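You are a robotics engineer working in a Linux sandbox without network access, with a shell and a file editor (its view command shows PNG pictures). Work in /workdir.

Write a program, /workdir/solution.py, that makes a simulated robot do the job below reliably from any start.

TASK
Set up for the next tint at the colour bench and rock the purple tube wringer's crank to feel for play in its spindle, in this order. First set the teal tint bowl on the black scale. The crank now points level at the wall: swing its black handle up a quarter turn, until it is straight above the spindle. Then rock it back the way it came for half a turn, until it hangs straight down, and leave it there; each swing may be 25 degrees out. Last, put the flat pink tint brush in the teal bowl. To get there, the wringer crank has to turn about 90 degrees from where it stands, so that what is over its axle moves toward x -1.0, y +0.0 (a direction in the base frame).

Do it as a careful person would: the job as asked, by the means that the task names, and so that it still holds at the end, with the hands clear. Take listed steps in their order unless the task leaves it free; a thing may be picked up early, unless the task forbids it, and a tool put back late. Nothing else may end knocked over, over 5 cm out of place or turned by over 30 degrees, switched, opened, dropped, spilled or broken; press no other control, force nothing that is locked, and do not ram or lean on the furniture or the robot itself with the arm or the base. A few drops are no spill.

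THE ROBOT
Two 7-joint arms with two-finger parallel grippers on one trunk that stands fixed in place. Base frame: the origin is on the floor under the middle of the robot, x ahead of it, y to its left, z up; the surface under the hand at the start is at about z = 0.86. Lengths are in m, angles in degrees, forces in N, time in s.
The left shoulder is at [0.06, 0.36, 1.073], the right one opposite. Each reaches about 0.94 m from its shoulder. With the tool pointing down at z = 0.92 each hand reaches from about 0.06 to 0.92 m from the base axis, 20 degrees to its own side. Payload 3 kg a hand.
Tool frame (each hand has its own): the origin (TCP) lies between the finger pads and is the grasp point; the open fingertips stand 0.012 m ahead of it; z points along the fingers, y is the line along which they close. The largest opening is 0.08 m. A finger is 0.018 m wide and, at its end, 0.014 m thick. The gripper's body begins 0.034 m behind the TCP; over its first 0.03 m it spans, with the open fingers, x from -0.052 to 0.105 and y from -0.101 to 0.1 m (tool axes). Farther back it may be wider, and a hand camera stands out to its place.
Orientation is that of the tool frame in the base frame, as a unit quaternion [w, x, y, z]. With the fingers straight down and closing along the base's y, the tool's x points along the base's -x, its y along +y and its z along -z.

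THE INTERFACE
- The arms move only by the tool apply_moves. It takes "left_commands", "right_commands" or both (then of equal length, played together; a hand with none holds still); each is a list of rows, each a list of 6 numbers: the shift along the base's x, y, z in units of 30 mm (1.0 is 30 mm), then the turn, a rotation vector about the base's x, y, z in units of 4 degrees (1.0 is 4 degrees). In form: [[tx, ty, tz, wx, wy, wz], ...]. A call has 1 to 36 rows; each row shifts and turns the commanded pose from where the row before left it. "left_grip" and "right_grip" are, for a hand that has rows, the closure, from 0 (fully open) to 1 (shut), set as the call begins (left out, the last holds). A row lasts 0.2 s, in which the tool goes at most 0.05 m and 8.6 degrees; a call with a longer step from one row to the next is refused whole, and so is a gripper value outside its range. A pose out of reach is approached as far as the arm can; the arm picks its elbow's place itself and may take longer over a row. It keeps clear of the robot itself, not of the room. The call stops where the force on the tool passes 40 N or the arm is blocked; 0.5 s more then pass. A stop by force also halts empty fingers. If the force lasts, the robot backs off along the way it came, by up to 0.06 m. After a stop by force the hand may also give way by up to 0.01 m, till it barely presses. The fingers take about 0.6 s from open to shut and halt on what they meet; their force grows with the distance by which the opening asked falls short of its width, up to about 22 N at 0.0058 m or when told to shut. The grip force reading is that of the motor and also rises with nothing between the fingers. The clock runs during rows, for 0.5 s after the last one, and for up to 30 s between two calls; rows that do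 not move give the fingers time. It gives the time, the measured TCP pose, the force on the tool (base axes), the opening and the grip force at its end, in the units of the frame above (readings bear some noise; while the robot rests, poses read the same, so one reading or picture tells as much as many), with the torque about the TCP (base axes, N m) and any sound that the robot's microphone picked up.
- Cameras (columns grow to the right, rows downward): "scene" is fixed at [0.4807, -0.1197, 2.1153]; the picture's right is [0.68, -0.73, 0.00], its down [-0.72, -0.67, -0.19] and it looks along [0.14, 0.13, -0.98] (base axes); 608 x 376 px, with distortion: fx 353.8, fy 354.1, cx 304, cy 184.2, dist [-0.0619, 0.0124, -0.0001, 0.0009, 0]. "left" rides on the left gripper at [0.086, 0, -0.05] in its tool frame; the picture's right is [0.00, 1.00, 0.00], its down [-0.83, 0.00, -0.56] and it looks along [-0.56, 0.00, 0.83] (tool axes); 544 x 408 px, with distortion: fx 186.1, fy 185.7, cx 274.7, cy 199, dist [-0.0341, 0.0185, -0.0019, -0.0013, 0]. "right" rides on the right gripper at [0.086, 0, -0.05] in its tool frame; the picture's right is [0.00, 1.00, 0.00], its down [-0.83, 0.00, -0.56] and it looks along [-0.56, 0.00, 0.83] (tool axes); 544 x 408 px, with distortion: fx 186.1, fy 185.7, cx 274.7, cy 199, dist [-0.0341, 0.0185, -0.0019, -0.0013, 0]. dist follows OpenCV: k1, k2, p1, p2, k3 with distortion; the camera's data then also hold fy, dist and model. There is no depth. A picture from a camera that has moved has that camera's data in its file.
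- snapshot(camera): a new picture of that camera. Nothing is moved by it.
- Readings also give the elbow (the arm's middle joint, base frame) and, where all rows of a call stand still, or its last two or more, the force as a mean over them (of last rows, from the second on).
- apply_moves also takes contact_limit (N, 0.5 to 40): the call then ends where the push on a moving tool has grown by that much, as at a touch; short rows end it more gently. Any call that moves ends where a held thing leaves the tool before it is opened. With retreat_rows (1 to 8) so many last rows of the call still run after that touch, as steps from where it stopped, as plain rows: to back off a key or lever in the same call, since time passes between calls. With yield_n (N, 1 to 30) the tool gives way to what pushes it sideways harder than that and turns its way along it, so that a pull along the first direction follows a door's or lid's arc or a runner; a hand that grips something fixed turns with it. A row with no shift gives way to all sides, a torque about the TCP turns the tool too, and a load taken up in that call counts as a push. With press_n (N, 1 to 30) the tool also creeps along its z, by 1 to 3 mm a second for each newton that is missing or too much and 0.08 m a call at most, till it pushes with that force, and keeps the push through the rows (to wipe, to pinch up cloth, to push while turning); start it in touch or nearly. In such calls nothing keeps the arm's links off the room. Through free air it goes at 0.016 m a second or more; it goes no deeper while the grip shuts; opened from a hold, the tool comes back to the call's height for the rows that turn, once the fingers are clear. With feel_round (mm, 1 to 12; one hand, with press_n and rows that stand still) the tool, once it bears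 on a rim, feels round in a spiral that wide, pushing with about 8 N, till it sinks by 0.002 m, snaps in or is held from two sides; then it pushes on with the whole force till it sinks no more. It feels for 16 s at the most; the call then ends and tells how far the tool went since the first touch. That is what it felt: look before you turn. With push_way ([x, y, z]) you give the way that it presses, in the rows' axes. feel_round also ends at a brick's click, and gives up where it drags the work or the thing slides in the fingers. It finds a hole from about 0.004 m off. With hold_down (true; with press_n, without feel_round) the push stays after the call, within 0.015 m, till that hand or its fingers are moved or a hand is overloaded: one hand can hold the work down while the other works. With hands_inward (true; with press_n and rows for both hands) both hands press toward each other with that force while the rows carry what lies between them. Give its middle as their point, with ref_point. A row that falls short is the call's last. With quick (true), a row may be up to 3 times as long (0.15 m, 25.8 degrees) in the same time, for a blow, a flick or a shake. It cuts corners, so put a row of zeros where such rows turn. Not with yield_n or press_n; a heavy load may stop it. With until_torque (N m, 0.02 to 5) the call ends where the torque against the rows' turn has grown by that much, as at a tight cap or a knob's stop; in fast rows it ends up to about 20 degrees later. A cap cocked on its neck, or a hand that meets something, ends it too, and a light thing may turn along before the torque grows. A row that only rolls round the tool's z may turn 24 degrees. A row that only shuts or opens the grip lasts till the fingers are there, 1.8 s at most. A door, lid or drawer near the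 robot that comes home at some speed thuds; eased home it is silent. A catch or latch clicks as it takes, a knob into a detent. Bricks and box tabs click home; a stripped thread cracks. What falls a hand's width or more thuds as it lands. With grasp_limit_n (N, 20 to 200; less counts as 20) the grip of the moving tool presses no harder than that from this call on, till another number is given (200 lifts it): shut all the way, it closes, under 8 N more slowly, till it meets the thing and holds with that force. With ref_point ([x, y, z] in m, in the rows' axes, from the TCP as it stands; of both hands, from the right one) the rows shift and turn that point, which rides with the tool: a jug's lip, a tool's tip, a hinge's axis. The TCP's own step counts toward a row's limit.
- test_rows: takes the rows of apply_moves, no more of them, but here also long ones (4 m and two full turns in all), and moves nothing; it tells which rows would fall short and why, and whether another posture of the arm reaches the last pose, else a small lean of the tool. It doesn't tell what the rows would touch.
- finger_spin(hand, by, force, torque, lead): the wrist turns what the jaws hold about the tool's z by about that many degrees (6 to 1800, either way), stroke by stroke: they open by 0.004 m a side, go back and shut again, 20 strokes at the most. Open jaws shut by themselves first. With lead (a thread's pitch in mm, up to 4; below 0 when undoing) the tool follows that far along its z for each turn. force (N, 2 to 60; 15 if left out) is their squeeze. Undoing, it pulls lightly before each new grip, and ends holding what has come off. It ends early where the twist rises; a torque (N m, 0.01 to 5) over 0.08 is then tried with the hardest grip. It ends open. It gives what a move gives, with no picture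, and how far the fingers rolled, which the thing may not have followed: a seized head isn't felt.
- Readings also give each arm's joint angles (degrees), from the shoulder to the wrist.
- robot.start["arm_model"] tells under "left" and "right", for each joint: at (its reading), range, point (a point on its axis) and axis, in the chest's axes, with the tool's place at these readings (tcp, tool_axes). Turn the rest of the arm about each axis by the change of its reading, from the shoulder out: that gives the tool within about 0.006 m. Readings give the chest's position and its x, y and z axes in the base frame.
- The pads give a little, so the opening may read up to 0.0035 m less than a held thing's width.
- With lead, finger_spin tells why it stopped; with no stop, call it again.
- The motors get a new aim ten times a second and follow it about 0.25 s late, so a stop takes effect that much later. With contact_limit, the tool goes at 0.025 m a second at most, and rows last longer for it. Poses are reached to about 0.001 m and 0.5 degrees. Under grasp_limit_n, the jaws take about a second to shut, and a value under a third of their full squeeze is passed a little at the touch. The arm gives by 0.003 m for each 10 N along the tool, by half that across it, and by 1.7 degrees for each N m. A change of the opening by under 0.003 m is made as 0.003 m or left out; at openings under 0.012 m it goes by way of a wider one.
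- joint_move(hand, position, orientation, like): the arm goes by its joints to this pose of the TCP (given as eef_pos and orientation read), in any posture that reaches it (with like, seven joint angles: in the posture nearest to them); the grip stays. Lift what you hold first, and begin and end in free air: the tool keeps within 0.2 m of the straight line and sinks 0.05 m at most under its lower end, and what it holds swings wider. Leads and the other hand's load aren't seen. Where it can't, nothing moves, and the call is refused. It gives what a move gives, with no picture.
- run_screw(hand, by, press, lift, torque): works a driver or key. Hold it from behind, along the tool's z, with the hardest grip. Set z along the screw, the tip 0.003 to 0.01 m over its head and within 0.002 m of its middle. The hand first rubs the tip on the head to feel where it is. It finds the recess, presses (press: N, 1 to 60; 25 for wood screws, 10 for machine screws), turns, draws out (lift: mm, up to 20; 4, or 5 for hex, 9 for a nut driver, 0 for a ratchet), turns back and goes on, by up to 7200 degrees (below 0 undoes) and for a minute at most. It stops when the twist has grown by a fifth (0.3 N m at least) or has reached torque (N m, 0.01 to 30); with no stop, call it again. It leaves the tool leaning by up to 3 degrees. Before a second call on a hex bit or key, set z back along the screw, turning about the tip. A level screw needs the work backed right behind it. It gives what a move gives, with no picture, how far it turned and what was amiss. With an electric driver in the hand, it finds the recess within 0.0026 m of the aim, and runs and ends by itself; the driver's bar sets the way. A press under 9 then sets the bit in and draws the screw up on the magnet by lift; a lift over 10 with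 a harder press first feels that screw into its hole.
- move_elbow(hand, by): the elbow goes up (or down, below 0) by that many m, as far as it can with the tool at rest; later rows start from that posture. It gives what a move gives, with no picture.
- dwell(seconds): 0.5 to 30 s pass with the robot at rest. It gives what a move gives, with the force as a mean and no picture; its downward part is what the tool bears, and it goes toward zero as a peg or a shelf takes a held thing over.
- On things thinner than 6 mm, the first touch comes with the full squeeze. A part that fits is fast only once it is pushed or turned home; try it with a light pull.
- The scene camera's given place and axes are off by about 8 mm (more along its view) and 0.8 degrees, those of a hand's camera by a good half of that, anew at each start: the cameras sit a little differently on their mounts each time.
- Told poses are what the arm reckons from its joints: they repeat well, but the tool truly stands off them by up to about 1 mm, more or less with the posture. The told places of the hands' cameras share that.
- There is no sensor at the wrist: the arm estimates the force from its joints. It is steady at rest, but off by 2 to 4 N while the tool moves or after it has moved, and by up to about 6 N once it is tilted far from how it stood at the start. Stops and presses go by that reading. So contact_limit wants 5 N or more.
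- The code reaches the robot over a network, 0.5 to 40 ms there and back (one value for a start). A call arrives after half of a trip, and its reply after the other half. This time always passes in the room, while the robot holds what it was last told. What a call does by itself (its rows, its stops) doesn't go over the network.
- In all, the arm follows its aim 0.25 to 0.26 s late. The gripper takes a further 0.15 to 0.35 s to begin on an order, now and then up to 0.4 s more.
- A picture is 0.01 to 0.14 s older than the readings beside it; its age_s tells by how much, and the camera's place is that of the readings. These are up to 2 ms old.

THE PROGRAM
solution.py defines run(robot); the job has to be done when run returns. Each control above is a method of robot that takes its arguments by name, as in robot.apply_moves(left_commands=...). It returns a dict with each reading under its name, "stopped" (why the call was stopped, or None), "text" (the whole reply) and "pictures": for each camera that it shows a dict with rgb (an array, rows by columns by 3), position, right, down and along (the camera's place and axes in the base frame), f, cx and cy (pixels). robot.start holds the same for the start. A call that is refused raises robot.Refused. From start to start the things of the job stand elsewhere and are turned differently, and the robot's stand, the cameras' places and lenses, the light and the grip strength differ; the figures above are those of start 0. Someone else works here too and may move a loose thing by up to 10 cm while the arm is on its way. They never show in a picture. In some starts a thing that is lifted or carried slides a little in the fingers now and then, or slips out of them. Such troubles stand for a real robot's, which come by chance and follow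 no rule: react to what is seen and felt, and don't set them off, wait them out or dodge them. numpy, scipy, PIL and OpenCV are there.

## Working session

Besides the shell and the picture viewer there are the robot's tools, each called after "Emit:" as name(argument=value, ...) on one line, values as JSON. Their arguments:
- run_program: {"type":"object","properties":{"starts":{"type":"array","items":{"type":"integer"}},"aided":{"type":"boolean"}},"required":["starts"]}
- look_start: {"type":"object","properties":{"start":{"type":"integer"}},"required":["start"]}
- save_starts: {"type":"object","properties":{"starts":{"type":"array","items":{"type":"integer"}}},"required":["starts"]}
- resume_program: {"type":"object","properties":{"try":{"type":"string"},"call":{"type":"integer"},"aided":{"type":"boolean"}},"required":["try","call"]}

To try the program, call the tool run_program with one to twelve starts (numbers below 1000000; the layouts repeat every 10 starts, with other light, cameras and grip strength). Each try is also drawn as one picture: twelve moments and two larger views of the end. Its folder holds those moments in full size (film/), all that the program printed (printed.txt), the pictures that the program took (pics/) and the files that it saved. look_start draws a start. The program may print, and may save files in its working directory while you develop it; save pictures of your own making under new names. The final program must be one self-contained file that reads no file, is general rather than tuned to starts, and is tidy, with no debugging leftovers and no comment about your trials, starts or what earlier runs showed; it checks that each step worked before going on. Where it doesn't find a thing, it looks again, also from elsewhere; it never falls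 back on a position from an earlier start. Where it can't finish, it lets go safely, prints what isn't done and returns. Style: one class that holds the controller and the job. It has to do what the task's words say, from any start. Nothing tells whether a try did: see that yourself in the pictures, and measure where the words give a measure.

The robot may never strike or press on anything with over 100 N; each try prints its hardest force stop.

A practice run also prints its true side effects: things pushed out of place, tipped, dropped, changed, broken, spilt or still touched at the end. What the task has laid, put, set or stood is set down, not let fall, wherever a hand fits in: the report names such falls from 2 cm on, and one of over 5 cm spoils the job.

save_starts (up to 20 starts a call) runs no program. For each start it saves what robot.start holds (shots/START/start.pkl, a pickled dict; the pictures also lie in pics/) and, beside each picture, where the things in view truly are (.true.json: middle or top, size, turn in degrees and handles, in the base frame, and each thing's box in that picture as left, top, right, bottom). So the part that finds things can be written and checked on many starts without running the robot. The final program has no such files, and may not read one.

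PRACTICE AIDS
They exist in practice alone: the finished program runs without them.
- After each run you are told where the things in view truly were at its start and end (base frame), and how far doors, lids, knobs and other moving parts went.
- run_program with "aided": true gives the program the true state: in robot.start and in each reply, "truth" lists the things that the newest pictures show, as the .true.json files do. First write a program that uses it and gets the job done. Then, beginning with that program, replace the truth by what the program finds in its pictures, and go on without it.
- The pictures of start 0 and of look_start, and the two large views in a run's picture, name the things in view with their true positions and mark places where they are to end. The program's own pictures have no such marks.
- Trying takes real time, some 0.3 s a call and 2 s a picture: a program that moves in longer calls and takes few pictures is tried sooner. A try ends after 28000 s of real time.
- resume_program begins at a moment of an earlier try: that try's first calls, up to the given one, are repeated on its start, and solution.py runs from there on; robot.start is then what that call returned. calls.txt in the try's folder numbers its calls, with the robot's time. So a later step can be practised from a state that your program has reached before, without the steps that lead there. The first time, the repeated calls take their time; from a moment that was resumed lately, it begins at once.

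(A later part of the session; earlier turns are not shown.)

```bash
cd /workdir; cat dev/p3_ways.py dev/p4_see.py
```

```text
    # ------------------------------------------------------------------ planning ways

    def wrist_heading(self, hand, pose, spin):
        """The heading equal to a pose's that lies within the travel of the wrist's last joint."""
        shoulder = self.arms[hand]["point"][0]
        bearing = np.degrees(np.arctan2(pose[1] - shoulder[1], pose[0] - shoulder[0]))
        return self.wrapped(pose[3], bearing - 45 * SIDE[hand] - spin)

    def gripping(self, poses, hold):
        """The tool poses for poses of a thing.

        A hold is (along, up, lean, spin, around): the tool in the thing's frame, once that frame
        is turned by `around`. Only the bowl, when held by its rim, has its frame turned.
        """
        along, up, lean, spin, _ = hold
        return np.concatenate([poses[..., :3] + self.thing_axes(poses) @ (along, 0, up),
                               poses[..., 3:] + (0, lean, 0, spin)], -1)

    def gripped(self, hand, hold):
        """The pose of the thing that a hand has in this hold."""
        along, up, lean, spin, _ = hold
        pose = self.at[hand] - self.pose((0, 0, 0), 0, lean, 0, spin)
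        return self.shifted(pose, -self.thing_axes(pose) @ (along, 0, up))

    def graspable(self, name, hand, hold):
        """A thing's pose, with the heading by which this hand can take it."""
        pose = self.things[name] + self.pose((0, 0, 0), hold[4])
        pose[3] = self.wrist_heading(hand, pose, hold[3])
        return pose

    def holds(self, name, hand):
        """The ways to take a thing, each with a cost: the bowl by its tab or rim, the brush by its handle."""
        for lean, spin in itertools.product((-15, 0, 10, 18, 24, 42), (0, -180 * SIDE[hand])):
            if name == "bowl":
                yield (-TAB_R, TAB_Z, lean, spin, 0), 0.3 * (spin != 0)
            else:
                tilt = np.radians(abs(lean))
                up = 0.0012 + FINGER_AHEAD * np.cos(tilt) + FINGER_HALF * np.sin(tilt)
                for along in (0.005, -0.035, -0.055, -0.07):
                    yield (along, up, lean, spin, 0), 0.3 * (spin != 0) + 10 * abs(along + 0.035)
        if name == "bowl":
            for spin, around in itertools.product((90, -90), range(60, 301, 40)):
                yield (0.004 - RIM_R, RIM_Z - 0.008, 18, spin, around), SECOND_TRY

    def load_balls(self, name, hold):
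        """Balls round a held thing, in the tool frame."""
        if name == "bowl":
            balls = np.vstack([np.c_[self.ring(radius - 0.012, z, 10), np.full(10, 0.012)]
                               for radius, z in ((FOOT_R + 0.008, 0.012), (RIM_R, RIM_Z - 0.01))])
        else:
            balls = np.array([(x, 0, 0.003, 0.008) for x in (-0.1, -0.05, 0.0, 0.04)]
                             + [(x, y, 0.003, 0.008) for x in (0.065, 0.1) for y in (-0.015, 0.015)])
        tool = self.gripping(np.zeros(7), hold)
        return np.c_[(balls[:, :3] - tool[:3]) @ self.tool_axes(tool), balls[:, 3]]

    def over_rim(self, heading, inside, slope, gap):
        """The brush's pose with that length of it past the bowl's rim, sloping down, that gap above it."""
        rim = self.placed(self.pose(self.things["bowl"][:3], heading), (-RIM_R, 0, RIM_Z + gap))
        return self.pose(self.placed(self.pose(rim, heading, -slope), (inside - BRUSH_TIP, 0, 0)), heading, -slope)

    def landing(self, end, *offsets):
        """Poses at these offsets along the scale's axes from a pose of rest, then just below it."""
        offsets = np.array([*offsets, (0, 0, -0.002)]) @ self.thing_axes(self.things["scale"]).T
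        return np.array([self.shifted(end, offset) for offset in offsets])

    def endings(self, name):
        """The last poses of a thing on its way to its place, each series with a small cost.

        At a high cost it may instead end on a free spot of the bench, to be taken anew from there.
        """
        scale = self.things["scale"]
        if name == "bowl":
            nozzle = self.local(scale, self.placed(self.things["wringer"], NOZZLE))[1]
            spot = self.placed(scale, (0, np.clip(nozzle / 3, -0.022, 0.022), SCALE_Z))
            for turn in range(-60, 61, 15):
                end = self.pose(spot, scale[3] + turn)
                yield self.landing(end, (-0.185, 0, 0.02), (-0.07, 0, 0.02), (0, 0, 0.014)), (turn / 100) ** 2
        else:
            stages = ((-0.055, -5, 0.03), (0.04, 0, 0.026), (BRUSH_INSIDE - 0.008, BRUSH_SLOPE - 3, 0.012),
                      (BRUSH_INSIDE, BRUSH_SLOPE, 0.001))
            for turn in range(-80, 81, 20):
                yield np.array([self.over_rim(scale[3] + turn, *stage) for stage in stages]), (turn / 100) ** 2
        other = self.things["brush" if name == "bowl" else "bowl"]
        for aside in (-0.04, -0.14, -0.26, -0.38):
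            end = self.pose(self.placed(scale, (-0.26, aside, 0)), scale[3])
            room = self.clutter[FLAT_THINGS][tuple(self.cells(np.vstack(self.parts(name, end))).T)].min()
            if room > 0.02 and np.linalg.norm(end[:2] - other[:2]) > 0.19:
                yield self.landing(end, (0, 0, LIFT), (0, 0, 0.025), (0, 0, 0.012)), SECOND_TRY

    def carries(self, name, hand, start, spin):
        """Ways of a lifted thing to its place, with costs. They stay low, in case it should slip."""
        ways, costs = [], []
        for ending, cost in self.endings(name):
            ending[:, 3] = self.wrist_heading(hand, ending[0], spin)
            for detour, rise, extra in CARRIES:
                vias = start + np.outer((0, 0.3, 0.8), ending[0] - start)
                vias[1:, 0] -= detour
                vias[:, 2] = np.maximum(start[2], BENCH_Z + np.array(rise))
                ways.append(np.vstack([vias, ending]))
                costs.append(cost + extra)
        return np.array(ways), np.array(costs)

    def plan_pick(self, name, hands):
        """Plans the whole way from above a thing to its place: (hand, keys, hold) or None."""
        options = []
        for hand in hands:
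            keys, costs, balls, holds, carries = [], [], [], [], {}
            for hold, hold_cost in self.holds(name, hand):
                pose = self.graspable(name, hand, hold)
                if hold[3:] not in carries:
                    carries[hold[3:]] = self.carries(name, hand, self.shifted(pose, (0, 0, LIFT)), hold[3])
                approach = [self.shifted(pose, (0, 0, up)) for up in (ABOVE, HOVER, 0)]
                ways, way_costs = carries[hold[3:]]
                keys.extend(self.gripping(np.concatenate([np.tile(approach, (len(ways), 1, 1)), ways], 1), hold))
                costs.extend(hold_cost + way_costs)
                balls += [self.load_balls(name, hold)] * len(ways)
                holds += [hold] * len(ways)
            costs = self.rate(hand, np.array(keys), np.array(costs), name, (3, 6, np.array(balls)))
            options += zip(costs, itertools.repeat(hand), keys, holds)
        return self.best(options)

    def plan_carry(self, name, hand, hold):
        """Plans the way of a held thing: three keys on the way, then those of the ending; or None."""
        ways, costs = self.carries(name, hand, self.gripped(hand, hold), hold[3])
        keys, balls = self.gripping(ways, hold), np.tile(self.load_balls(name, hold), (len(ways), 1, 1))
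        costs = self.rate(hand, keys, costs, name, (0, 3, balls))
        plan = self.best([(cost, hand, way, hold) for cost, way in zip(costs, keys)])
        return plan and plan[1]

    def crank_pose(self, angle, hold, back=0.0):
        """The tool pose on the crank's handle, or back from it; it follows a share of the crank's turn."""
        pitch, share, side, spin = hold
        wringer = self.things["wringer"]
        pose = self.pose(self.placed(wringer, self.handle_place(angle, -0.04)), wringer[3], pitch + share * angle, side, spin)
        return self.shifted(pose, -back * self.tool_axes(pose)[:, 2])

    def plan_crank(self, goals):
        """Plans how to hold the crank through its swings: (hand, keys, hold) or None."""
        angles = [self.things["wringer"][6], *goals]
        arc = np.concatenate([np.linspace(a, b, 5) for a, b in zip(angles[:-1], angles[1:])])
        stages = [(arc[0], FAR), (arc[0], NEAR), *((angle, 0) for angle in arc), (arc[-1], NEAR), (arc[-1], FAR)]
        holds = list(itertools.product(range(15, 106, 15), (0, 0.15, 0.3, 0.45), (15, 25, 35, 45), (90, -90)))
        keys = np.array([[self.crank_pose(angle, hold, back) for angle, back in stages] for hold in holds])
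        options = []
        for hand in HANDS:
            costs = self.rate(hand, keys, 2 * (0.45 - np.array(holds)[:, 1]), "handle")
            options += zip(costs, itertools.repeat(hand), keys, holds)
        return self.best(options)

    def withdraw(self, hand, target):
        """Takes the open hand off its target and back to rest, by the freest way."""
        at = self.at[hand]
        along, behind = -self.tool_axes(at)[:, 2], -self.turn((0, 0, 1), at[3])[:, 0]
        keys = np.array([[self.shifted(at, first), self.shifted(at, first + second), self.rest_pose(hand)]
                         for first in (0.04 * along, 0.025 * behind + (0, 0, 0.03))
                         for second in ((0, 0, 0.08), (-0.11, 0, 0.06), 0.07 * behind + (-0.05, 0, 0.06))])
        way = keys[self.rate(hand, keys, np.zeros(len(keys)), target).argmin()]
        self.move(hand, way[:1], 0.4)
        if not self.move(hand, way[1:]) and not self.move(hand, way[2:], 0.5):
            raise RuntimeError(f"the {hand} hand cannot get back to its rest")
        self.set_width(hand, FULL_OPEN)

    # ------------------------------------------------------------------ seeing

    def view(self, camera, picture):
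        """A picture without its distortion: masks by colour, and what the hand hides."""
        lens = np.array([[picture["f"], 0, picture["cx"]],
                         [0, picture.get("fy", picture["f"]), picture["cy"]], [0, 0, 1]])
        distortion = np.array(picture.get("dist", np.zeros(5)), float)
        rgb = cv2.GaussianBlur(cv2.undistort(np.float32(picture["rgb"]), lens, distortion), (0, 0), 0.6) + 1
        for tint in (0.3, 0.12):
            top = rgb.max(2)
            grey = (top - rgb.min(2) < tint * top) & (top >= np.percentile(top, 40))
            rgb /= np.median(rgb[grey] if grey.any() else rgb.reshape(-1, 3), 0)
        hue, saturation, value = cv2.split(cv2.cvtColor(rgb, cv2.COLOR_RGB2HSV))
        masks = {name: (low < hue) & (hue < high) & (saturation > least) & (saturation * value > chroma)
                 for name, (low, high, least, chroma) in COLOURS.items()}
        masks["scale"] = masks["handle"] = (value < DARK) & ~masks["wringer"] & ~masks["bowl"]
        masks["pads"] = (value < 0.5) & (saturation * value < 0.15)
        masks["bench"] = (saturation < 0.2) & (value > 0.45)
        view = {"camera": camera, "lens": lens, "masks": masks, "place": np.array(picture["position"]),
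                "axes": np.array([picture[key] for key in ("right", "down", "along")]),
                "error": 5 if camera == "scene" else 2,
                "hidden": cv2.undistort(np.ones(value.shape, np.float32), lens, distortion) < 0.99}
        if camera in HANDS:
            view["tool"], view["width"] = self.tool(camera), self.width(camera)
            self.hide_hand(view)
        return view

    def look(self, camera):
        return self.view(camera, self.robot.snapshot(camera=camera)["pictures"][camera])

    def hide_hand(self, view):
        finger = np.vstack([self.box((-0.0095, -0.0005, -0.007), (0.0095, 0.0135, 0.0125)),
                            self.box((-0.011, 0.004, -0.036), (0.011, 0.028, -0.034))]) + (0, view["width"] / 2, 0)
        parts = [finger, finger * (1, -1, 1), self.box((-0.03, -0.1, -0.06), (0.033, 0.1, -0.034))]
        place, axes = view["tool"]
        view["blind"] = view.get("blind", view["hidden"])
        view["hidden"] = view["blind"] | self.silhouette(view, [part @ axes.T + place for part in parts])

    def project(self, view, points):
        """The pixels of points in the base frame; a mount is the camera's small shift and turn."""
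        shift, turn = np.split(self.mounts[view["camera"]], 2)
        optics = view["lens"] @ cv2.Rodrigues(turn)[0]
        seen = ((points - view["place"]) @ view["axes"].T - shift) @ optics.T
        return np.float32(np.clip(seen[..., :2] / np.maximum(seen[..., 2:], 1e-3), -3e4, 3e4))

    def silhouette(self, view, parts):
        drawn = np.zeros(view["hidden"].shape, np.uint8)
        for part in parts:
            cv2.fillConvexPoly(drawn, cv2.convexHull(np.int32(8 * self.project(view, part))), 1, shift=3)
        return drawn > 0

    @staticmethod
    def grown(mask, by):
        return cv2.dilate(np.uint8(mask), cv2.getStructuringElement(cv2.MORPH_ELLIPSE, (2 * by + 1,) * 2)) > 0

    def parts(self, name, pose):
        """The convex parts of what shows of a thing in its colour, as points in the base frame."""
        if name == "bowl":
            parts = [np.vstack([self.ring(*level) for level in BOWL_WALL]),
                     self.box((-TAB_END, -TAB_HALF, TAB_Z - 0.0035), (-0.06, TAB_HALF, TAB_Z + 0.001))]
        elif name == "brush":
            parts = [[(x, sign * y, z) for x, y in part for sign in (-1, 1) for z in (0.001, BRUSH_Z)]
                     for part in (BRUSH_HEAD, BRUSH_HANDLE)]
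        elif name == "scale":
            corners = self.box((SCALE_FRONT + 0.02, 0.02 - SCALE_HALF, 0.012),
                               (SCALE_BACK - 0.02, SCALE_HALF - 0.02, 0.016))
            parts = [(corners[:, None] + self.ring(0.02, 0, 12)).reshape(-1, 3)]
        elif name == "wringer":
            parts = [self.box(*corners) for corners in HEAD_BOXES]
        elif name == "handle":
            disc = self.ring(HANDLE_R, 0, 16)[:, (0, 2, 1)]
            parts = [np.vstack([disc + self.handle_place(pose[6], along) for along in HANDLE_SPAN])]
        else:
            parts = [(self.box(PAD_LOW, PAD_HIGH) + (0, FULL_OPEN / 2, 0)) * (-1, sign, -1) for sign in (-1, 1)]
        axes = self.thing_axes(pose)
        return [np.array(part) @ axes.T + pose[:3] for part in parts]

    @staticmethod
    def covered(view, name):
        """Where a view tells nothing of a thing."""
        return view["hidden"] | view["masks"]["bowl"] if name == "scale" else view["hidden"]

    def outline(self, view, name, pose):
        """The pixels on the edge of a thing's colour near where it is expected."""
        mask = view["masks"][name]
        near = self.grown(self.silhouette(view, self.parts(name, pose)), 20) & ~self.grown(self.covered(view, name), 2)
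        down, across = np.argwhere((mask[1:] != mask[:-1]) & near[1:]), np.argwhere((mask[:, 1:] != mask[:, :-1]) & near[:, 1:])
        return np.vstack([down + (0.5, 0), across + (0, 0.5)])[:, ::-1]

    def beyond(self, view, parts, pixels):
        """How far these pixels lie outside the parts' silhouette."""
        distances = []
        for part in parts:
            corners = np.float64(cv2.convexHull(self.project(view, part))[:, 0])
            normals = (np.roll(corners, -1, 0) - corners)[:, ::-1] * (1, -1)
            normals /= np.linalg.norm(normals, axis=1, keepdims=True) + 1e-9
            distances.append((pixels @ normals.T - (corners * normals).sum(1)).max(1))
        return np.min(distances, 0)

    def settle(self, sights, count, shapes):
        """Finds the numbers, each 0 give or take 1, for which the shapes best suit the outlines.

        A sight is (key, view, pixels); shapes(numbers) gives the parts under each key. The second
        result tells how much of the outlines they explain.
        """
        def misses(numbers):
            parts = shapes(numbers)
            return np.concatenate([self.beyond(view, parts[key], pixels) for key, view, pixels in sights])

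        shares = np.concatenate([np.full(len(pixels), 20 / max(len(pixels), 80)) for _, _, pixels in sights])
        numbers = np.zeros(count)
        for reach in (12, 8, 6, 4, 3, 2, 1.5, 1.5, 1.5):
            miss = misses(numbers)
            slopes = np.array([misses(numbers + step) - miss for step in 0.02 * np.eye(count)]) / 0.02
            weights = 1 / (1 + (miss / reach) ** 2) ** 2
            weighed = slopes * weights * shares
            numbers -= np.linalg.solve(np.eye(count) + weighed @ slopes.T, numbers + weighed @ miss)
        return numbers, weights.sum()

    def fit(self, names, guess, spread, views):
        """The pose whose outlines suit the views best, and how much of the outlines it explains.

        spread tells how far each number of the guess may be off; where it is 0, the number stays.
        """
        moves = np.diag(spread)[np.flatnonzero(spread)]
        sights = [(name, view, self.outline(view, name, guess)) for name in names for view in views]
        numbers, explained = self.settle(
            sights, len(moves), lambda numbers: {name: self.parts(name, guess + numbers @ moves) for name in names})
        return guess + numbers @ moves, explained

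    def match(self, name, pose, views):
        """Near 1 where the thing's colour fills its silhouette and ends there, in the two best views."""
        scores, spill = [], 2 if name == "brush" else 1
        for view in views:
            shown = ~self.covered(view, name)
            drawn = [self.silhouette(view, [part]) for part in self.parts(name, pose)]
            whole = np.any(drawn, 0)
            if (whole & shown).sum() > max(0.3 * whole.sum(), 25):
                mask, error = view["masks"][name], view["error"]
                near = self.grown(mask, error)
                filled = np.mean([near[part & shown].mean() for part in drawn if (part & shown).any()])
                around = self.grown(whole, error + 4) & ~self.grown(whole, error + 1) & shown
                scores.append(filled - spill * (mask & around).sum() / max(around.sum(), 1))
        return np.mean(sorted(scores)[-2:]) if scores else 0.0

    @staticmethod
    def map_points(height):
        rows, columns = np.indices(MAP_SHAPE)
        return np.dstack([MAP_LOW[0] + MAP_CELL * rows, MAP_LOW[1] + MAP_CELL * columns,
                          np.full(MAP_SHAPE, BENCH_Z + height)])

    def mapped(self, view, mask, height):
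        """A mask laid on the bench's map at some height: 1 in it, -1 beside it and 0 where unseen."""
        signs = np.float32(np.where(view["hidden"], 0, np.where(mask, 1, -1)))
        return cv2.remap(signs, self.project(view, self.map_points(height)), None, cv2.INTER_LINEAR)

    def guesses(self, name, views):
        """The level poses on the bench that look most like the thing."""
        height, origin = {"bowl": (TAB_Z, 0), "brush": (BRUSH_Z, 0), "scale": (SCALE_Z, 0),
                          "wringer": (SPINDLE_Z - 0.04, SPINDLE_Z)}[name]
        headings = np.arange(-180, 180, 10) if name in ("bowl", "brush") else np.arange(-40, 41, 10) * (name == "scale")
        seen = sum(self.mapped(view, view["masks"][name], height) for view in views)
        scores = []
        for heading in headings:
            shape = np.zeros((91, 91), np.uint8)
            for part in self.parts(name, self.pose((0, 0, 0), heading)):
                cv2.fillConvexPoly(shape, cv2.convexHull(np.int32(part[:, 1::-1] / MAP_CELL + 45.5)), 1)
            around = self.grown(shape, 5) & ~self.grown(shape, 2)
            scores.append(cv2.filter2D(seen, -1, shape / shape.sum() - around / around.sum()))
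        best, points = np.max(scores, 0), self.map_points(origin)
        if name == "scale":
            best *= np.linalg.norm(points[..., :2] - self.things["wringer"][:2], axis=2) < 0.25
        peaks = [tuple(cell) for cell in np.argwhere((best == ndimage.maximum_filter(best, 21)) & (best > 0.2))]
        return [self.pose(points[cell], headings[np.argmax([score[cell] for score in scores])])
                for cell in sorted(peaks, key=lambda cell: -best[cell])[:3]]

    def find_pads(self, views):
        """Finds roughly how a hand's camera sits, from the open finger pads: their view, or None."""
        view = dict(views[0], hidden=views[0]["blind"], masks={"pads": np.all([v["masks"]["pads"] for v in views], 0)})
        told = self.unspun(*view["tool"])
        guesses = [self.shifted(told, np.array(by)) for by in itertools.product((-0.007, 0, 0.007), repeat=3)]
        guesses.sort(key=lambda guess: -self.match("pads", guess, [view]))
        seen, _ = max((self.fit(["pads"], guess, (0.005, 0.005, 0.005, 0, 0, 0, 0), [view]) for guess in guesses[:3]),
                      key=lambda fit: fit[1])
        if self.match("pads", seen, [view]) < GOOD_MATCH:
            return None
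        self.mounts[view["camera"]][:3] += view["axes"] @ (told - seen)[:3]
        for other in views:
            self.hide_hand(other)
        return view

    def calibrate(self, views, pad_views):
        """Adjusts the cameras' mounts and the things' places until all views agree."""
        def shapes(numbers):
            for camera, by in zip(CAMERAS, numbers[:18].reshape(3, 6)):
                self.mounts[camera] = mounts[camera] + by * np.repeat(MOUNT_ERROR[camera], 3)
            for name, (x, y, heading) in zip(things, numbers[18:].reshape(-1, 3)):
                self.things[name] = things[name] + self.pose((0.01 * x, 0.01 * y, 0), heading)
            return {**pads, **{name: self.parts(name, self.things[name]) for name in things}}

        mounts, things = dict(self.mounts), dict(self.things)
        tools = [(view["camera"], view, self.unspun(*view["tool"])) for view in pad_views]
        pads = {hand: self.parts("pads", tool) for hand, _, tool in tools}
        sights = [(hand, view, self.outline(view, "pads", tool)) for hand, view, tool in tools]
        sights += [(name, view, self.outline(view, name, pose)) for name, pose in things.items() for view in views
                   if self.match(name, pose, [view]) > 0.4]
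        shapes(self.settle(sights, 18 + 3 * len(things), shapes)[0])

    def map_clutter(self, views):
        """Maps the distance to whatever else stands on the bench: what no view sees past."""
        known = [part for name in ("bowl", "brush", "scale") for part in self.parts(name, self.things[name])]
        bench = self.local(self.things["wringer"], self.map_points(0))[..., 0] > BENCH_FRONT
        for probed, height in MAP_LEVELS:
            layers = np.array([self.mapped(view, view["masks"]["bench"] | self.grown(self.silhouette(view, known), 3), probed)
                               for view in views])
            taken = ndimage.binary_opening((layers.max(0) < 0.5) & (layers.min(0) < -0.5) & bench, np.ones((2, 2)))
            self.clutter[height] = ndimage.distance_transform_edt(~taken) * MAP_CELL

    @staticmethod
    def cells(points):
        return np.clip(((points[..., :2] - MAP_LOW) / MAP_CELL).round().astype(int), 0, np.subtract(MAP_SHAPE, 1))

    def fit_resting(self, name, guess, views):
        """Fits a thing as standing level, unless it is plain that it rests otherwise."""
        if name in ("wringer", "scale"):
            return self.fit([name], guess, (0.02, 0.02, 0, 1 if name == "wringer" else 15, 0, 0, 0), views)[0]
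        x, y, _ = self.local(self.things["scale"], guess[:3])
        on_scale = SCALE_FRONT < x < SCALE_BACK and abs(y) < SCALE_HALF
        level = self.pose((*guess[:2], BENCH_Z + SCALE_Z * on_scale), guess[3])
        level, explained = self.fit([name], level, (0.02, 0.02, 0, 15, 0, 0, 0), views)
        spread = (0.012, 0.012, 0.012, 10, 10, 10 * (name == "bowl"), 0)
        leaning, more = self.fit([name], guess if guess[4] else level, spread, views)
        propped = leaning[2] > BENCH_Z + 0.003 and self.apart(leaning, level) > 0.008
        return leaning if propped and more > 1.25 * explained else level

    def locate(self, name, views):
        """Finds a thing in the views, first where it was last; tells whether it did."""
        def rated(guess):
            pose = self.fit_resting(name, guess, views)
            return self.match(name, pose, views), pose

        known = self.things.get(name)
        score, pose = (0, None) if known is None else rated(known)
        if score < SURE_MATCH or self.apart(pose, known) > 0.02:
            guesses = self.guesses(name, views) + [pose] * (pose is not None)
            if name == "brush":
                in_bowl = [self.over_rim(heading, BRUSH_INSIDE, BRUSH_SLOPE, 0) for heading in range(-180, 180, 10)]
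                guesses.append(max(in_bowl, key=lambda guess: self.match(name, guess, views)))
            score, pose = max([(score + 0.02, pose), *map(rated, guesses)], key=lambda found: found[0])
        if score < GOOD_MATCH:
            return False
        doubt = 0.012 * min(np.linalg.norm(view["place"] - pose[:3]) for view in views)
        if known is None or self.apart(pose, known) > doubt:
            self.things[name] = pose
        return True

    def locate_crank(self, views):
        """Measures the spindle's place and the crank's angle from close views; tells whether it did."""
        wringer, _ = self.fit(["wringer"], self.things["wringer"], (0.01, 0.01, 0.003, 2, 0, 0, 0), views)
        turned = [np.r_[wringer[:6], angle] for angle in range(-100, 125, 5)]
        guess = max(turned, key=lambda pose: self.match("handle", pose, views) - abs(pose[6] - wringer[6]) / 300)
        pose, _ = self.fit(["wringer", "handle"], guess, (0.005, 0.005, 0.003, 2, 0, 0, 10), views)
        if self.match("handle", pose, views) < 0.4 or self.match("wringer", pose, views) < 0.4:
            return False
        self.things["wringer"] = pose
        return True
```

```bash
cd /workdir; cat dev/p5_job.py; cat dev/log.py; cat dev/build.sh
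```

```text
    # ------------------------------------------------------------------ the job

    def overview(self):
        return [self.look(camera) for camera in CAMERAS]

    def find(self, name, views):
        """Locates a thing from the resting hands; looks from elsewhere where it does not show."""
        if self.locate(name, views):
            return
        for (y, heading, pitch), hand in itertools.product(LOOKOUTS, HANDS):
            self.move(hand, [self.pose((0.42, y * SIDE[hand], 1.26), heading * SIDE[hand], pitch)])
            found = self.locate(name, [self.look(hand)])
            self.move(hand, [self.rest_pose(hand)])
            if found:
                return
        raise RuntimeError(f"the {name} is not to be seen")

    def survey(self):
        views = [self.view(camera, picture) for camera, picture in self.robot.start["pictures"].items()]
        for hand in HANDS:
            self.move(hand, [self.rest_pose(hand)])
        views += self.overview()
        pad_views = [self.find_pads([view for view in views if view["camera"] == hand]) for hand in HANDS]
        for name in ("wringer", "scale", "bowl", "brush"):
            self.find(name, views)
        self.calibrate(views, [view for view in pad_views if view])
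        self.map_clutter([view for view in views if view["camera"] in HANDS])

    def in_place(self, name):
        pose = self.things[name]
        if name == "bowl":
            return np.abs(self.local(self.things["scale"], pose[:3])[:2]).max() < 0.033 and np.abs(pose[4:6]).max() < 10
        x, y, z = self.local(self.things["bowl"], self.placed(pose, (0.08, 0, 0)))
        return np.hypot(x, y) < 0.045 and 0 < z < RIM_Z - 0.01

    def approach(self, name, hand, hold):
        """Comes down over a thing, following it until it lies still: the hold to use, or None."""
        def over(height):
            return self.shifted(self.gripping(self.graspable(name, hand, hold), hold), (0, 0, height))

        planned = self.things[name]
        for _ in range(6):
            if not self.move(hand, [over(ABOVE)]):
                return None
            high = self.look(hand)
            if not self.locate(name, [high]):
                return None
            if self.apart(planned, self.things[name]) > 0.025:
                print(f"The {name} lies elsewhere now")
                planned, plan = self.things[name], self.plan_pick(name, [hand])
                if not plan:
                    return None
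                hold = plan[2]
                continue
            if not self.move(hand, [over(HOVER)], 0.5):
                return None
            low = self.look(hand)
            again, _ = self.fit([name], self.things[name], (0.02, 0.02, 0, 1, 0, 0, 0), [low])
            if self.apart(again, self.things[name]) < 0.01 and self.match(name, again, [low]) > GOOD_MATCH:
                self.things[name] = self.fit_resting(name, again, [high, low])
                return hold
        return None

    def take(self, name, hand, hold):
        """Grips a thing and lifts it: the hold, or None where it is not in the hand."""
        self.set_width(hand, OPENING[name])
        hold = self.approach(name, hand, hold)
        if not hold:
            return None
        grasp = self.gripping(self.graspable(name, hand, hold), hold)
        self.move(hand, [self.shifted(grasp, (0, 0, 0.03)), grasp], 0.2, contact_limit=8)
        if np.linalg.norm(self.at[hand][:3] - grasp[:3]) > 0.004:
            return None
        self.set_width(hand, 0)
        if self.holding(hand, name):
            self.way_back = (hand, name, [self.at[hand]])
            self.move(hand, [self.shifted(self.at[hand], (0, 0, LIFT))], 0.25)
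        return hold if self.holding(hand, name) else None

    def measured_hold(self, name, hand, hold, views):
        """The hold as the cameras see it, in case the thing has slid or tipped in the fingers."""
        def changed(numbers):
            return np.add(hold, (*np.multiply(numbers, (0.005, 0.003, 10)), 0, 0))

        def score(numbers):
            return self.match(name, self.gripped(hand, changed(numbers)), views) - 0.02 * np.abs(numbers).sum()

        first = max((np.array([0, 0, tip]) for tip in np.arange(-1, 3.1, 0.5)), key=score)
        sights = [(name, view, self.outline(view, name, self.gripped(hand, changed(first)))) for view in views]
        numbers = first + self.settle(
            sights, 3, lambda numbers: {name: self.parts(name, self.gripped(hand, changed(first + numbers)))})[0]
        shift = self.apart(self.gripped(hand, changed(numbers)), self.gripped(hand, hold))
        if shift < 0.005 or score(numbers) < max(0.5, score(np.zeros(3)) - 0.05):
            return hold
        print(f"The {name} has slid in the fingers")
        return tuple(changed(numbers))

    def carry(self, hand, keys, pace):
        """Moves a held thing through the keys, noting them for the way back."""
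        self.way_back[2].extend([self.at[hand], *keys[:-1]])
        return self.move(hand, keys, pace)

    def bring(self, name, hand, hold):
        """Carries a held thing to its place and sets it down, looking at each stage; stops where it is amiss."""
        target = "scale" if name == "bowl" else "bowl"
        keys = self.plan_carry(name, hand, hold)
        if keys is None or not self.carry(hand, keys[:4], 0.6):
            return
        planned, carried = self.things[target], self.gripped(hand, hold)
        for stage in range(len(keys) - 4):
            views = self.overview()
            hold = self.measured_hold(name, hand, hold, views)
            self.locate(target, views)
            if self.apart(planned, self.things[target]) > 0.025:
                print(f"The {target} stands elsewhere now")
                return
            ending, _ = min(self.endings(name), key=lambda option: self.apart(option[0][0], carried))
            ending[:, 3] = self.wrapped(ending[:, 3], carried[3])
            poses = self.gripping(ending[stage:stage + 2], hold)
            if stage + 2 == len(ending):
                self.move(hand, poses, 0.12, contact_limit=6)
            elif not self.carry(hand, poses, 0.35):
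                return
        self.things[name], self.way_back = ending[-1] - self.pose((0, 0, 0), hold[4]), None

    def let_go(self, hand, name):
        """Opens the hand and withdraws it; what it still carries goes back to where it was taken."""
        if self.way_back and self.holding(hand, name):
            first, *rest = self.way_back[2]
            if rest:
                self.move(hand, rest[::-1], 0.5)
            self.move(hand, [first], 0.15, contact_limit=6)
        self.way_back = None
        self.set_width(hand, OPENING[name])
        self.withdraw(hand, name)

    def put(self, name):
        """Puts the bowl on the scale or the brush in the bowl, until the pictures show it there."""
        for attempt in range(ATTEMPTS + 1):
            views = self.overview()
            for thing in ("scale", "bowl", "brush")[:2 + (name == "brush")]:
                self.find(thing, views)
            if self.in_place(name):
                return
            if name == "brush" and not self.in_place("bowl"):
                self.put("bowl")
            plan = attempt < ATTEMPTS and self.plan_pick(name, HANDS)
            if not plan:
                break
            hand, _, hold = plan
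            hold = self.take(name, hand, hold)
            if hold:
                self.bring(name, hand, hold)
            self.let_go(hand, name)
        raise RuntimeError(f"the {name} could not be brought to its place")

    def watch_crank(self, hand, hold, backs):
        """Looks at the crank from these distances back from its handle; tells whether it was seen."""
        views = []
        for back in backs:
            if not self.move(hand, [self.crank_pose(self.things["wringer"][6], hold, back)], 0.6):
                return False
            views.append(self.look(hand))
            seen = self.locate_crank(views)
        return seen

    def take_handle(self, hand, hold):
        self.set_width(hand, OPENING["handle"])
        if not self.watch_crank(hand, hold, (FAR, NEAR)):
            return False
        angle = self.things["wringer"][6]
        self.move(hand, [self.crank_pose(angle, hold, back) for back in (0.04, 0)], 0.2, contact_limit=8)
        if np.linalg.norm(self.at[hand][:3] - self.crank_pose(angle, hold)[:3]) > 0.004:
            return False
        self.set_width(hand, 0)
        return self.holding(hand, "handle")

    def swing(self, hand, hold, goal):
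        """Leads the held handle round to an angle, making up once for the arm's give; tells whether it came there."""
        def angle(place):
            x, _, z = self.local(wringer, place)
            return np.degrees(np.arctan2(z, x))

        wringer, aim = self.things["wringer"], goal
        for _ in range(2):
            arc = np.linspace(angle(self.at[hand][:3]), aim, int(abs(goal - wringer[6]) / 4) + 2)
            free = self.move(hand, [self.crank_pose(step, hold) for step in arc[1:]], 0.3, loaded=True)
            wringer[6] = angle(self.tool(hand)[0])
            if not free or abs(goal - wringer[6]) < 3:
                break
            aim += goal - wringer[6]
        return self.holding(hand, "handle") and abs(goal - wringer[6]) < 10

    def rock_crank(self):
        """Swings the handle up, then back until it hangs down, and checks that in the pictures."""
        goals = [CRANK_UP, CRANK_DOWN]
        for _ in range(ATTEMPTS):
            plan = self.plan_crank(goals)
            if not plan:
                break
            hand, _, hold = plan
            seen = False
            if self.take_handle(hand, hold):
                while goals and self.swing(hand, hold, goals[0]):
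                    goals.pop(0)
                self.set_width(hand, OPENING["handle"])
                seen = self.watch_crank(hand, hold, (NEAR, FAR))
            else:
                self.set_width(hand, OPENING["handle"])
                self.move(hand, [self.crank_pose(self.things["wringer"][6], hold, FAR)], 0.5)
            self.withdraw(hand, "handle")
            if seen and not goals and abs(self.things["wringer"][6] + 90) < 15:
                return
            goals = goals or [CRANK_DOWN]
        raise RuntimeError("the crank could not be swung")

    def do_job(self):
        steps = [("set the teal bowl on the scale", lambda: self.put("bowl")),
                 ("rock the wringer's crank", self.rock_crank),
                 ("put the pink brush in the bowl", lambda: self.put("brush"))]
        try:
            self.survey()
            while steps:
                steps[0][1]()
                print("Done:", steps.pop(0)[0])
        except (RuntimeError, self.robot.Refused) as trouble:
            print(f"Stopped, as {trouble}. Not done: " + "; ".join(words for words, _ in steps))
            if self.way_back:
                self.let_go(*self.way_back[:2])


def run(robot):
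    TintBench(robot).do_job()

import pickle,copy,time
np.set_printoptions(precision=1,suppress=True,linewidth=200)
class Dev(TintBench):
    def __init__(s,robot):
        super().__init__(robot);s.log=[];s.pics=[];s.f=open('log.txt','w')
    def P(s,*a): print(f"{s.state['t']:6.1f}",*a,file=s.f,flush=True)
    def view(s,camera,picture):
        v=super().view(camera,picture);v['id']=len(s.pics);v['truth']=getattr(s,'tr',None) or s.robot.start.get('truth') or []
        s.pics.append(dict(camera=camera,picture=picture,truth=v['truth'],state={k:x for k,x in s.state.items() if k not in('pictures','truth','arm_model')}));return v
    def look(s,camera):
        r=s.robot.snapshot(camera=camera);s.tr=r.get('truth');return s.view(camera,r['pictures'][camera])
    def err(s,name,pose,views):
        C=[(conv(t)[1],t) for v in views for t in v['truth'] if conv(t) and conv(t)[0]==name]
        if not C or pose is None:return str(pose is not None and np.r_[pose[:3]*1e3,pose[3:]])
        T,t=min(C[::-1],key=lambda c:round(np.linalg.norm(c[0][:2]-pose[:2]),1));e=pose-T;e[:3]*=1e3;e[3]=s.wrapped(e[3])
        return f"err {e} tilt {t.get('tilt')} now {t.get('now')}"
    def rec(s,kind,name,views,**k):
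        s.log.append(dict(kind=kind,name=name,views=[v['id'] for v in views],things=copy.deepcopy(s.things),mounts=copy.deepcopy(s.mounts),at=copy.deepcopy(s.at),**k))
    def calibrate(s,views,pads):
        s.rec('calibrate',None,views);super().calibrate(views,pads);s.P('mounts',len(pads),*[np.r_[m[:3]*1e3,np.degrees(m[3:])] for m in s.mounts.values()])
        for n in s.things:s.P('survey',n,s.err(n,s.things[n],views))
    def locate(s,name,views):
        s.rec('locate',name,views);ok=super().locate(name,views);p=s.things.get(name)
        s.P('locate',name,[v['camera'][0]+str(v['id']) for v in views],ok,p is not None and round(s.match(name,p,views),2),s.err(name,p,views));return ok
    def locate_crank(s,views):
        s.rec('crank','wringer',views);ok=super().locate_crank(views);p=s.things['wringer']
        s.P('crank',[v['id'] for v in views],ok,[round(float(s.match(n,p,views)),2) for n in('wringer','handle')],round(p[6]),s.err('wringer',p,views));return ok
    def measured_hold(s,name,hand,hold,views):
        s.rec('hold',name,views,hand=hand,hold=hold);h=super().measured_hold(name,hand,hold,views)
        s.P('hold',name,views[0]['id'],np.array(h)*(1e3,1e3,1,1,1),'SLID' if h!=hold else '',round(s.match(name,s.gripped(hand,h),views),2),s.err(name,s.gripped(hand,h),views));return h
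    def approach(s,name,hand,hold):
        h=super().approach(name,hand,hold);n=len(s.pics)
        V=[dict(id=i,truth=s.pics[i]['truth']) for i in(n-2,n-1)];s.rec('approach',name,V,hand=hand,hold=h)
        s.P('approach',name,n-1,bool(h),s.err(name,s.things[name],V));return h
    def best(s,options):
        p=super().best(options)
        c=p and [round(o[0],2) for o in options if o[2] is p[1] or o[1]==p[0] and np.array_equal(o[2],p[1])][0]
        s.P('plan',c,'min',round(min(o[0] for o in options),2),p and (p[0],np.array(p[2],float).round(3).tolist(),'hd',int(p[1][0][3]),int(p[1][-1][3])));return p
    def move(s,hand,keys,pace=1.0,loaded=False,**o):
        ok=super().move(hand,keys,pace,loaded,**o);st=s.state
        s.P('   move',hand[0],np.r_[s.at[hand][:3]*1e3,s.at[hand][3:]].round().astype(int).tolist(),'e',(np.array(st[hand+'_eef_pos'])-np.array(keys[-1][:3]))*1e3,'F',st[hand+'_force'],'w',st[hand+'_gripper_width'],'q',np.round(st[hand+'_joint angles']).astype(int).tolist(),'' if ok else f"STOP {st['stopped']}");return ok
    def set_width(s,hand,w):
        super().set_width(hand,w);s.P('   width',w,s.width(hand),s.state[hand+'_gripper_force'],s.state[hand+'_force'])
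def run(robot):
    b=Dev(robot)
    try:b.do_job()
    finally:pickle.dump(dict(log=b.log,pics=b.pics,start={k:v for k,v in robot.start.items() if k!='pictures'},clutter=b.clutter),open('log.pkl','wb'))
cd /workdir; cat dev/p0_head.py dev/p1_geom.py dev/p2_plan.py dev/p3_ways.py dev/p4_see.py dev/p5_job.py > dev/final.py
if [ -n "$1" ]; then cat dev/final.py dev/truthconv.py "$@" > solution.py; else cp dev/final.py solution.py; fi
```

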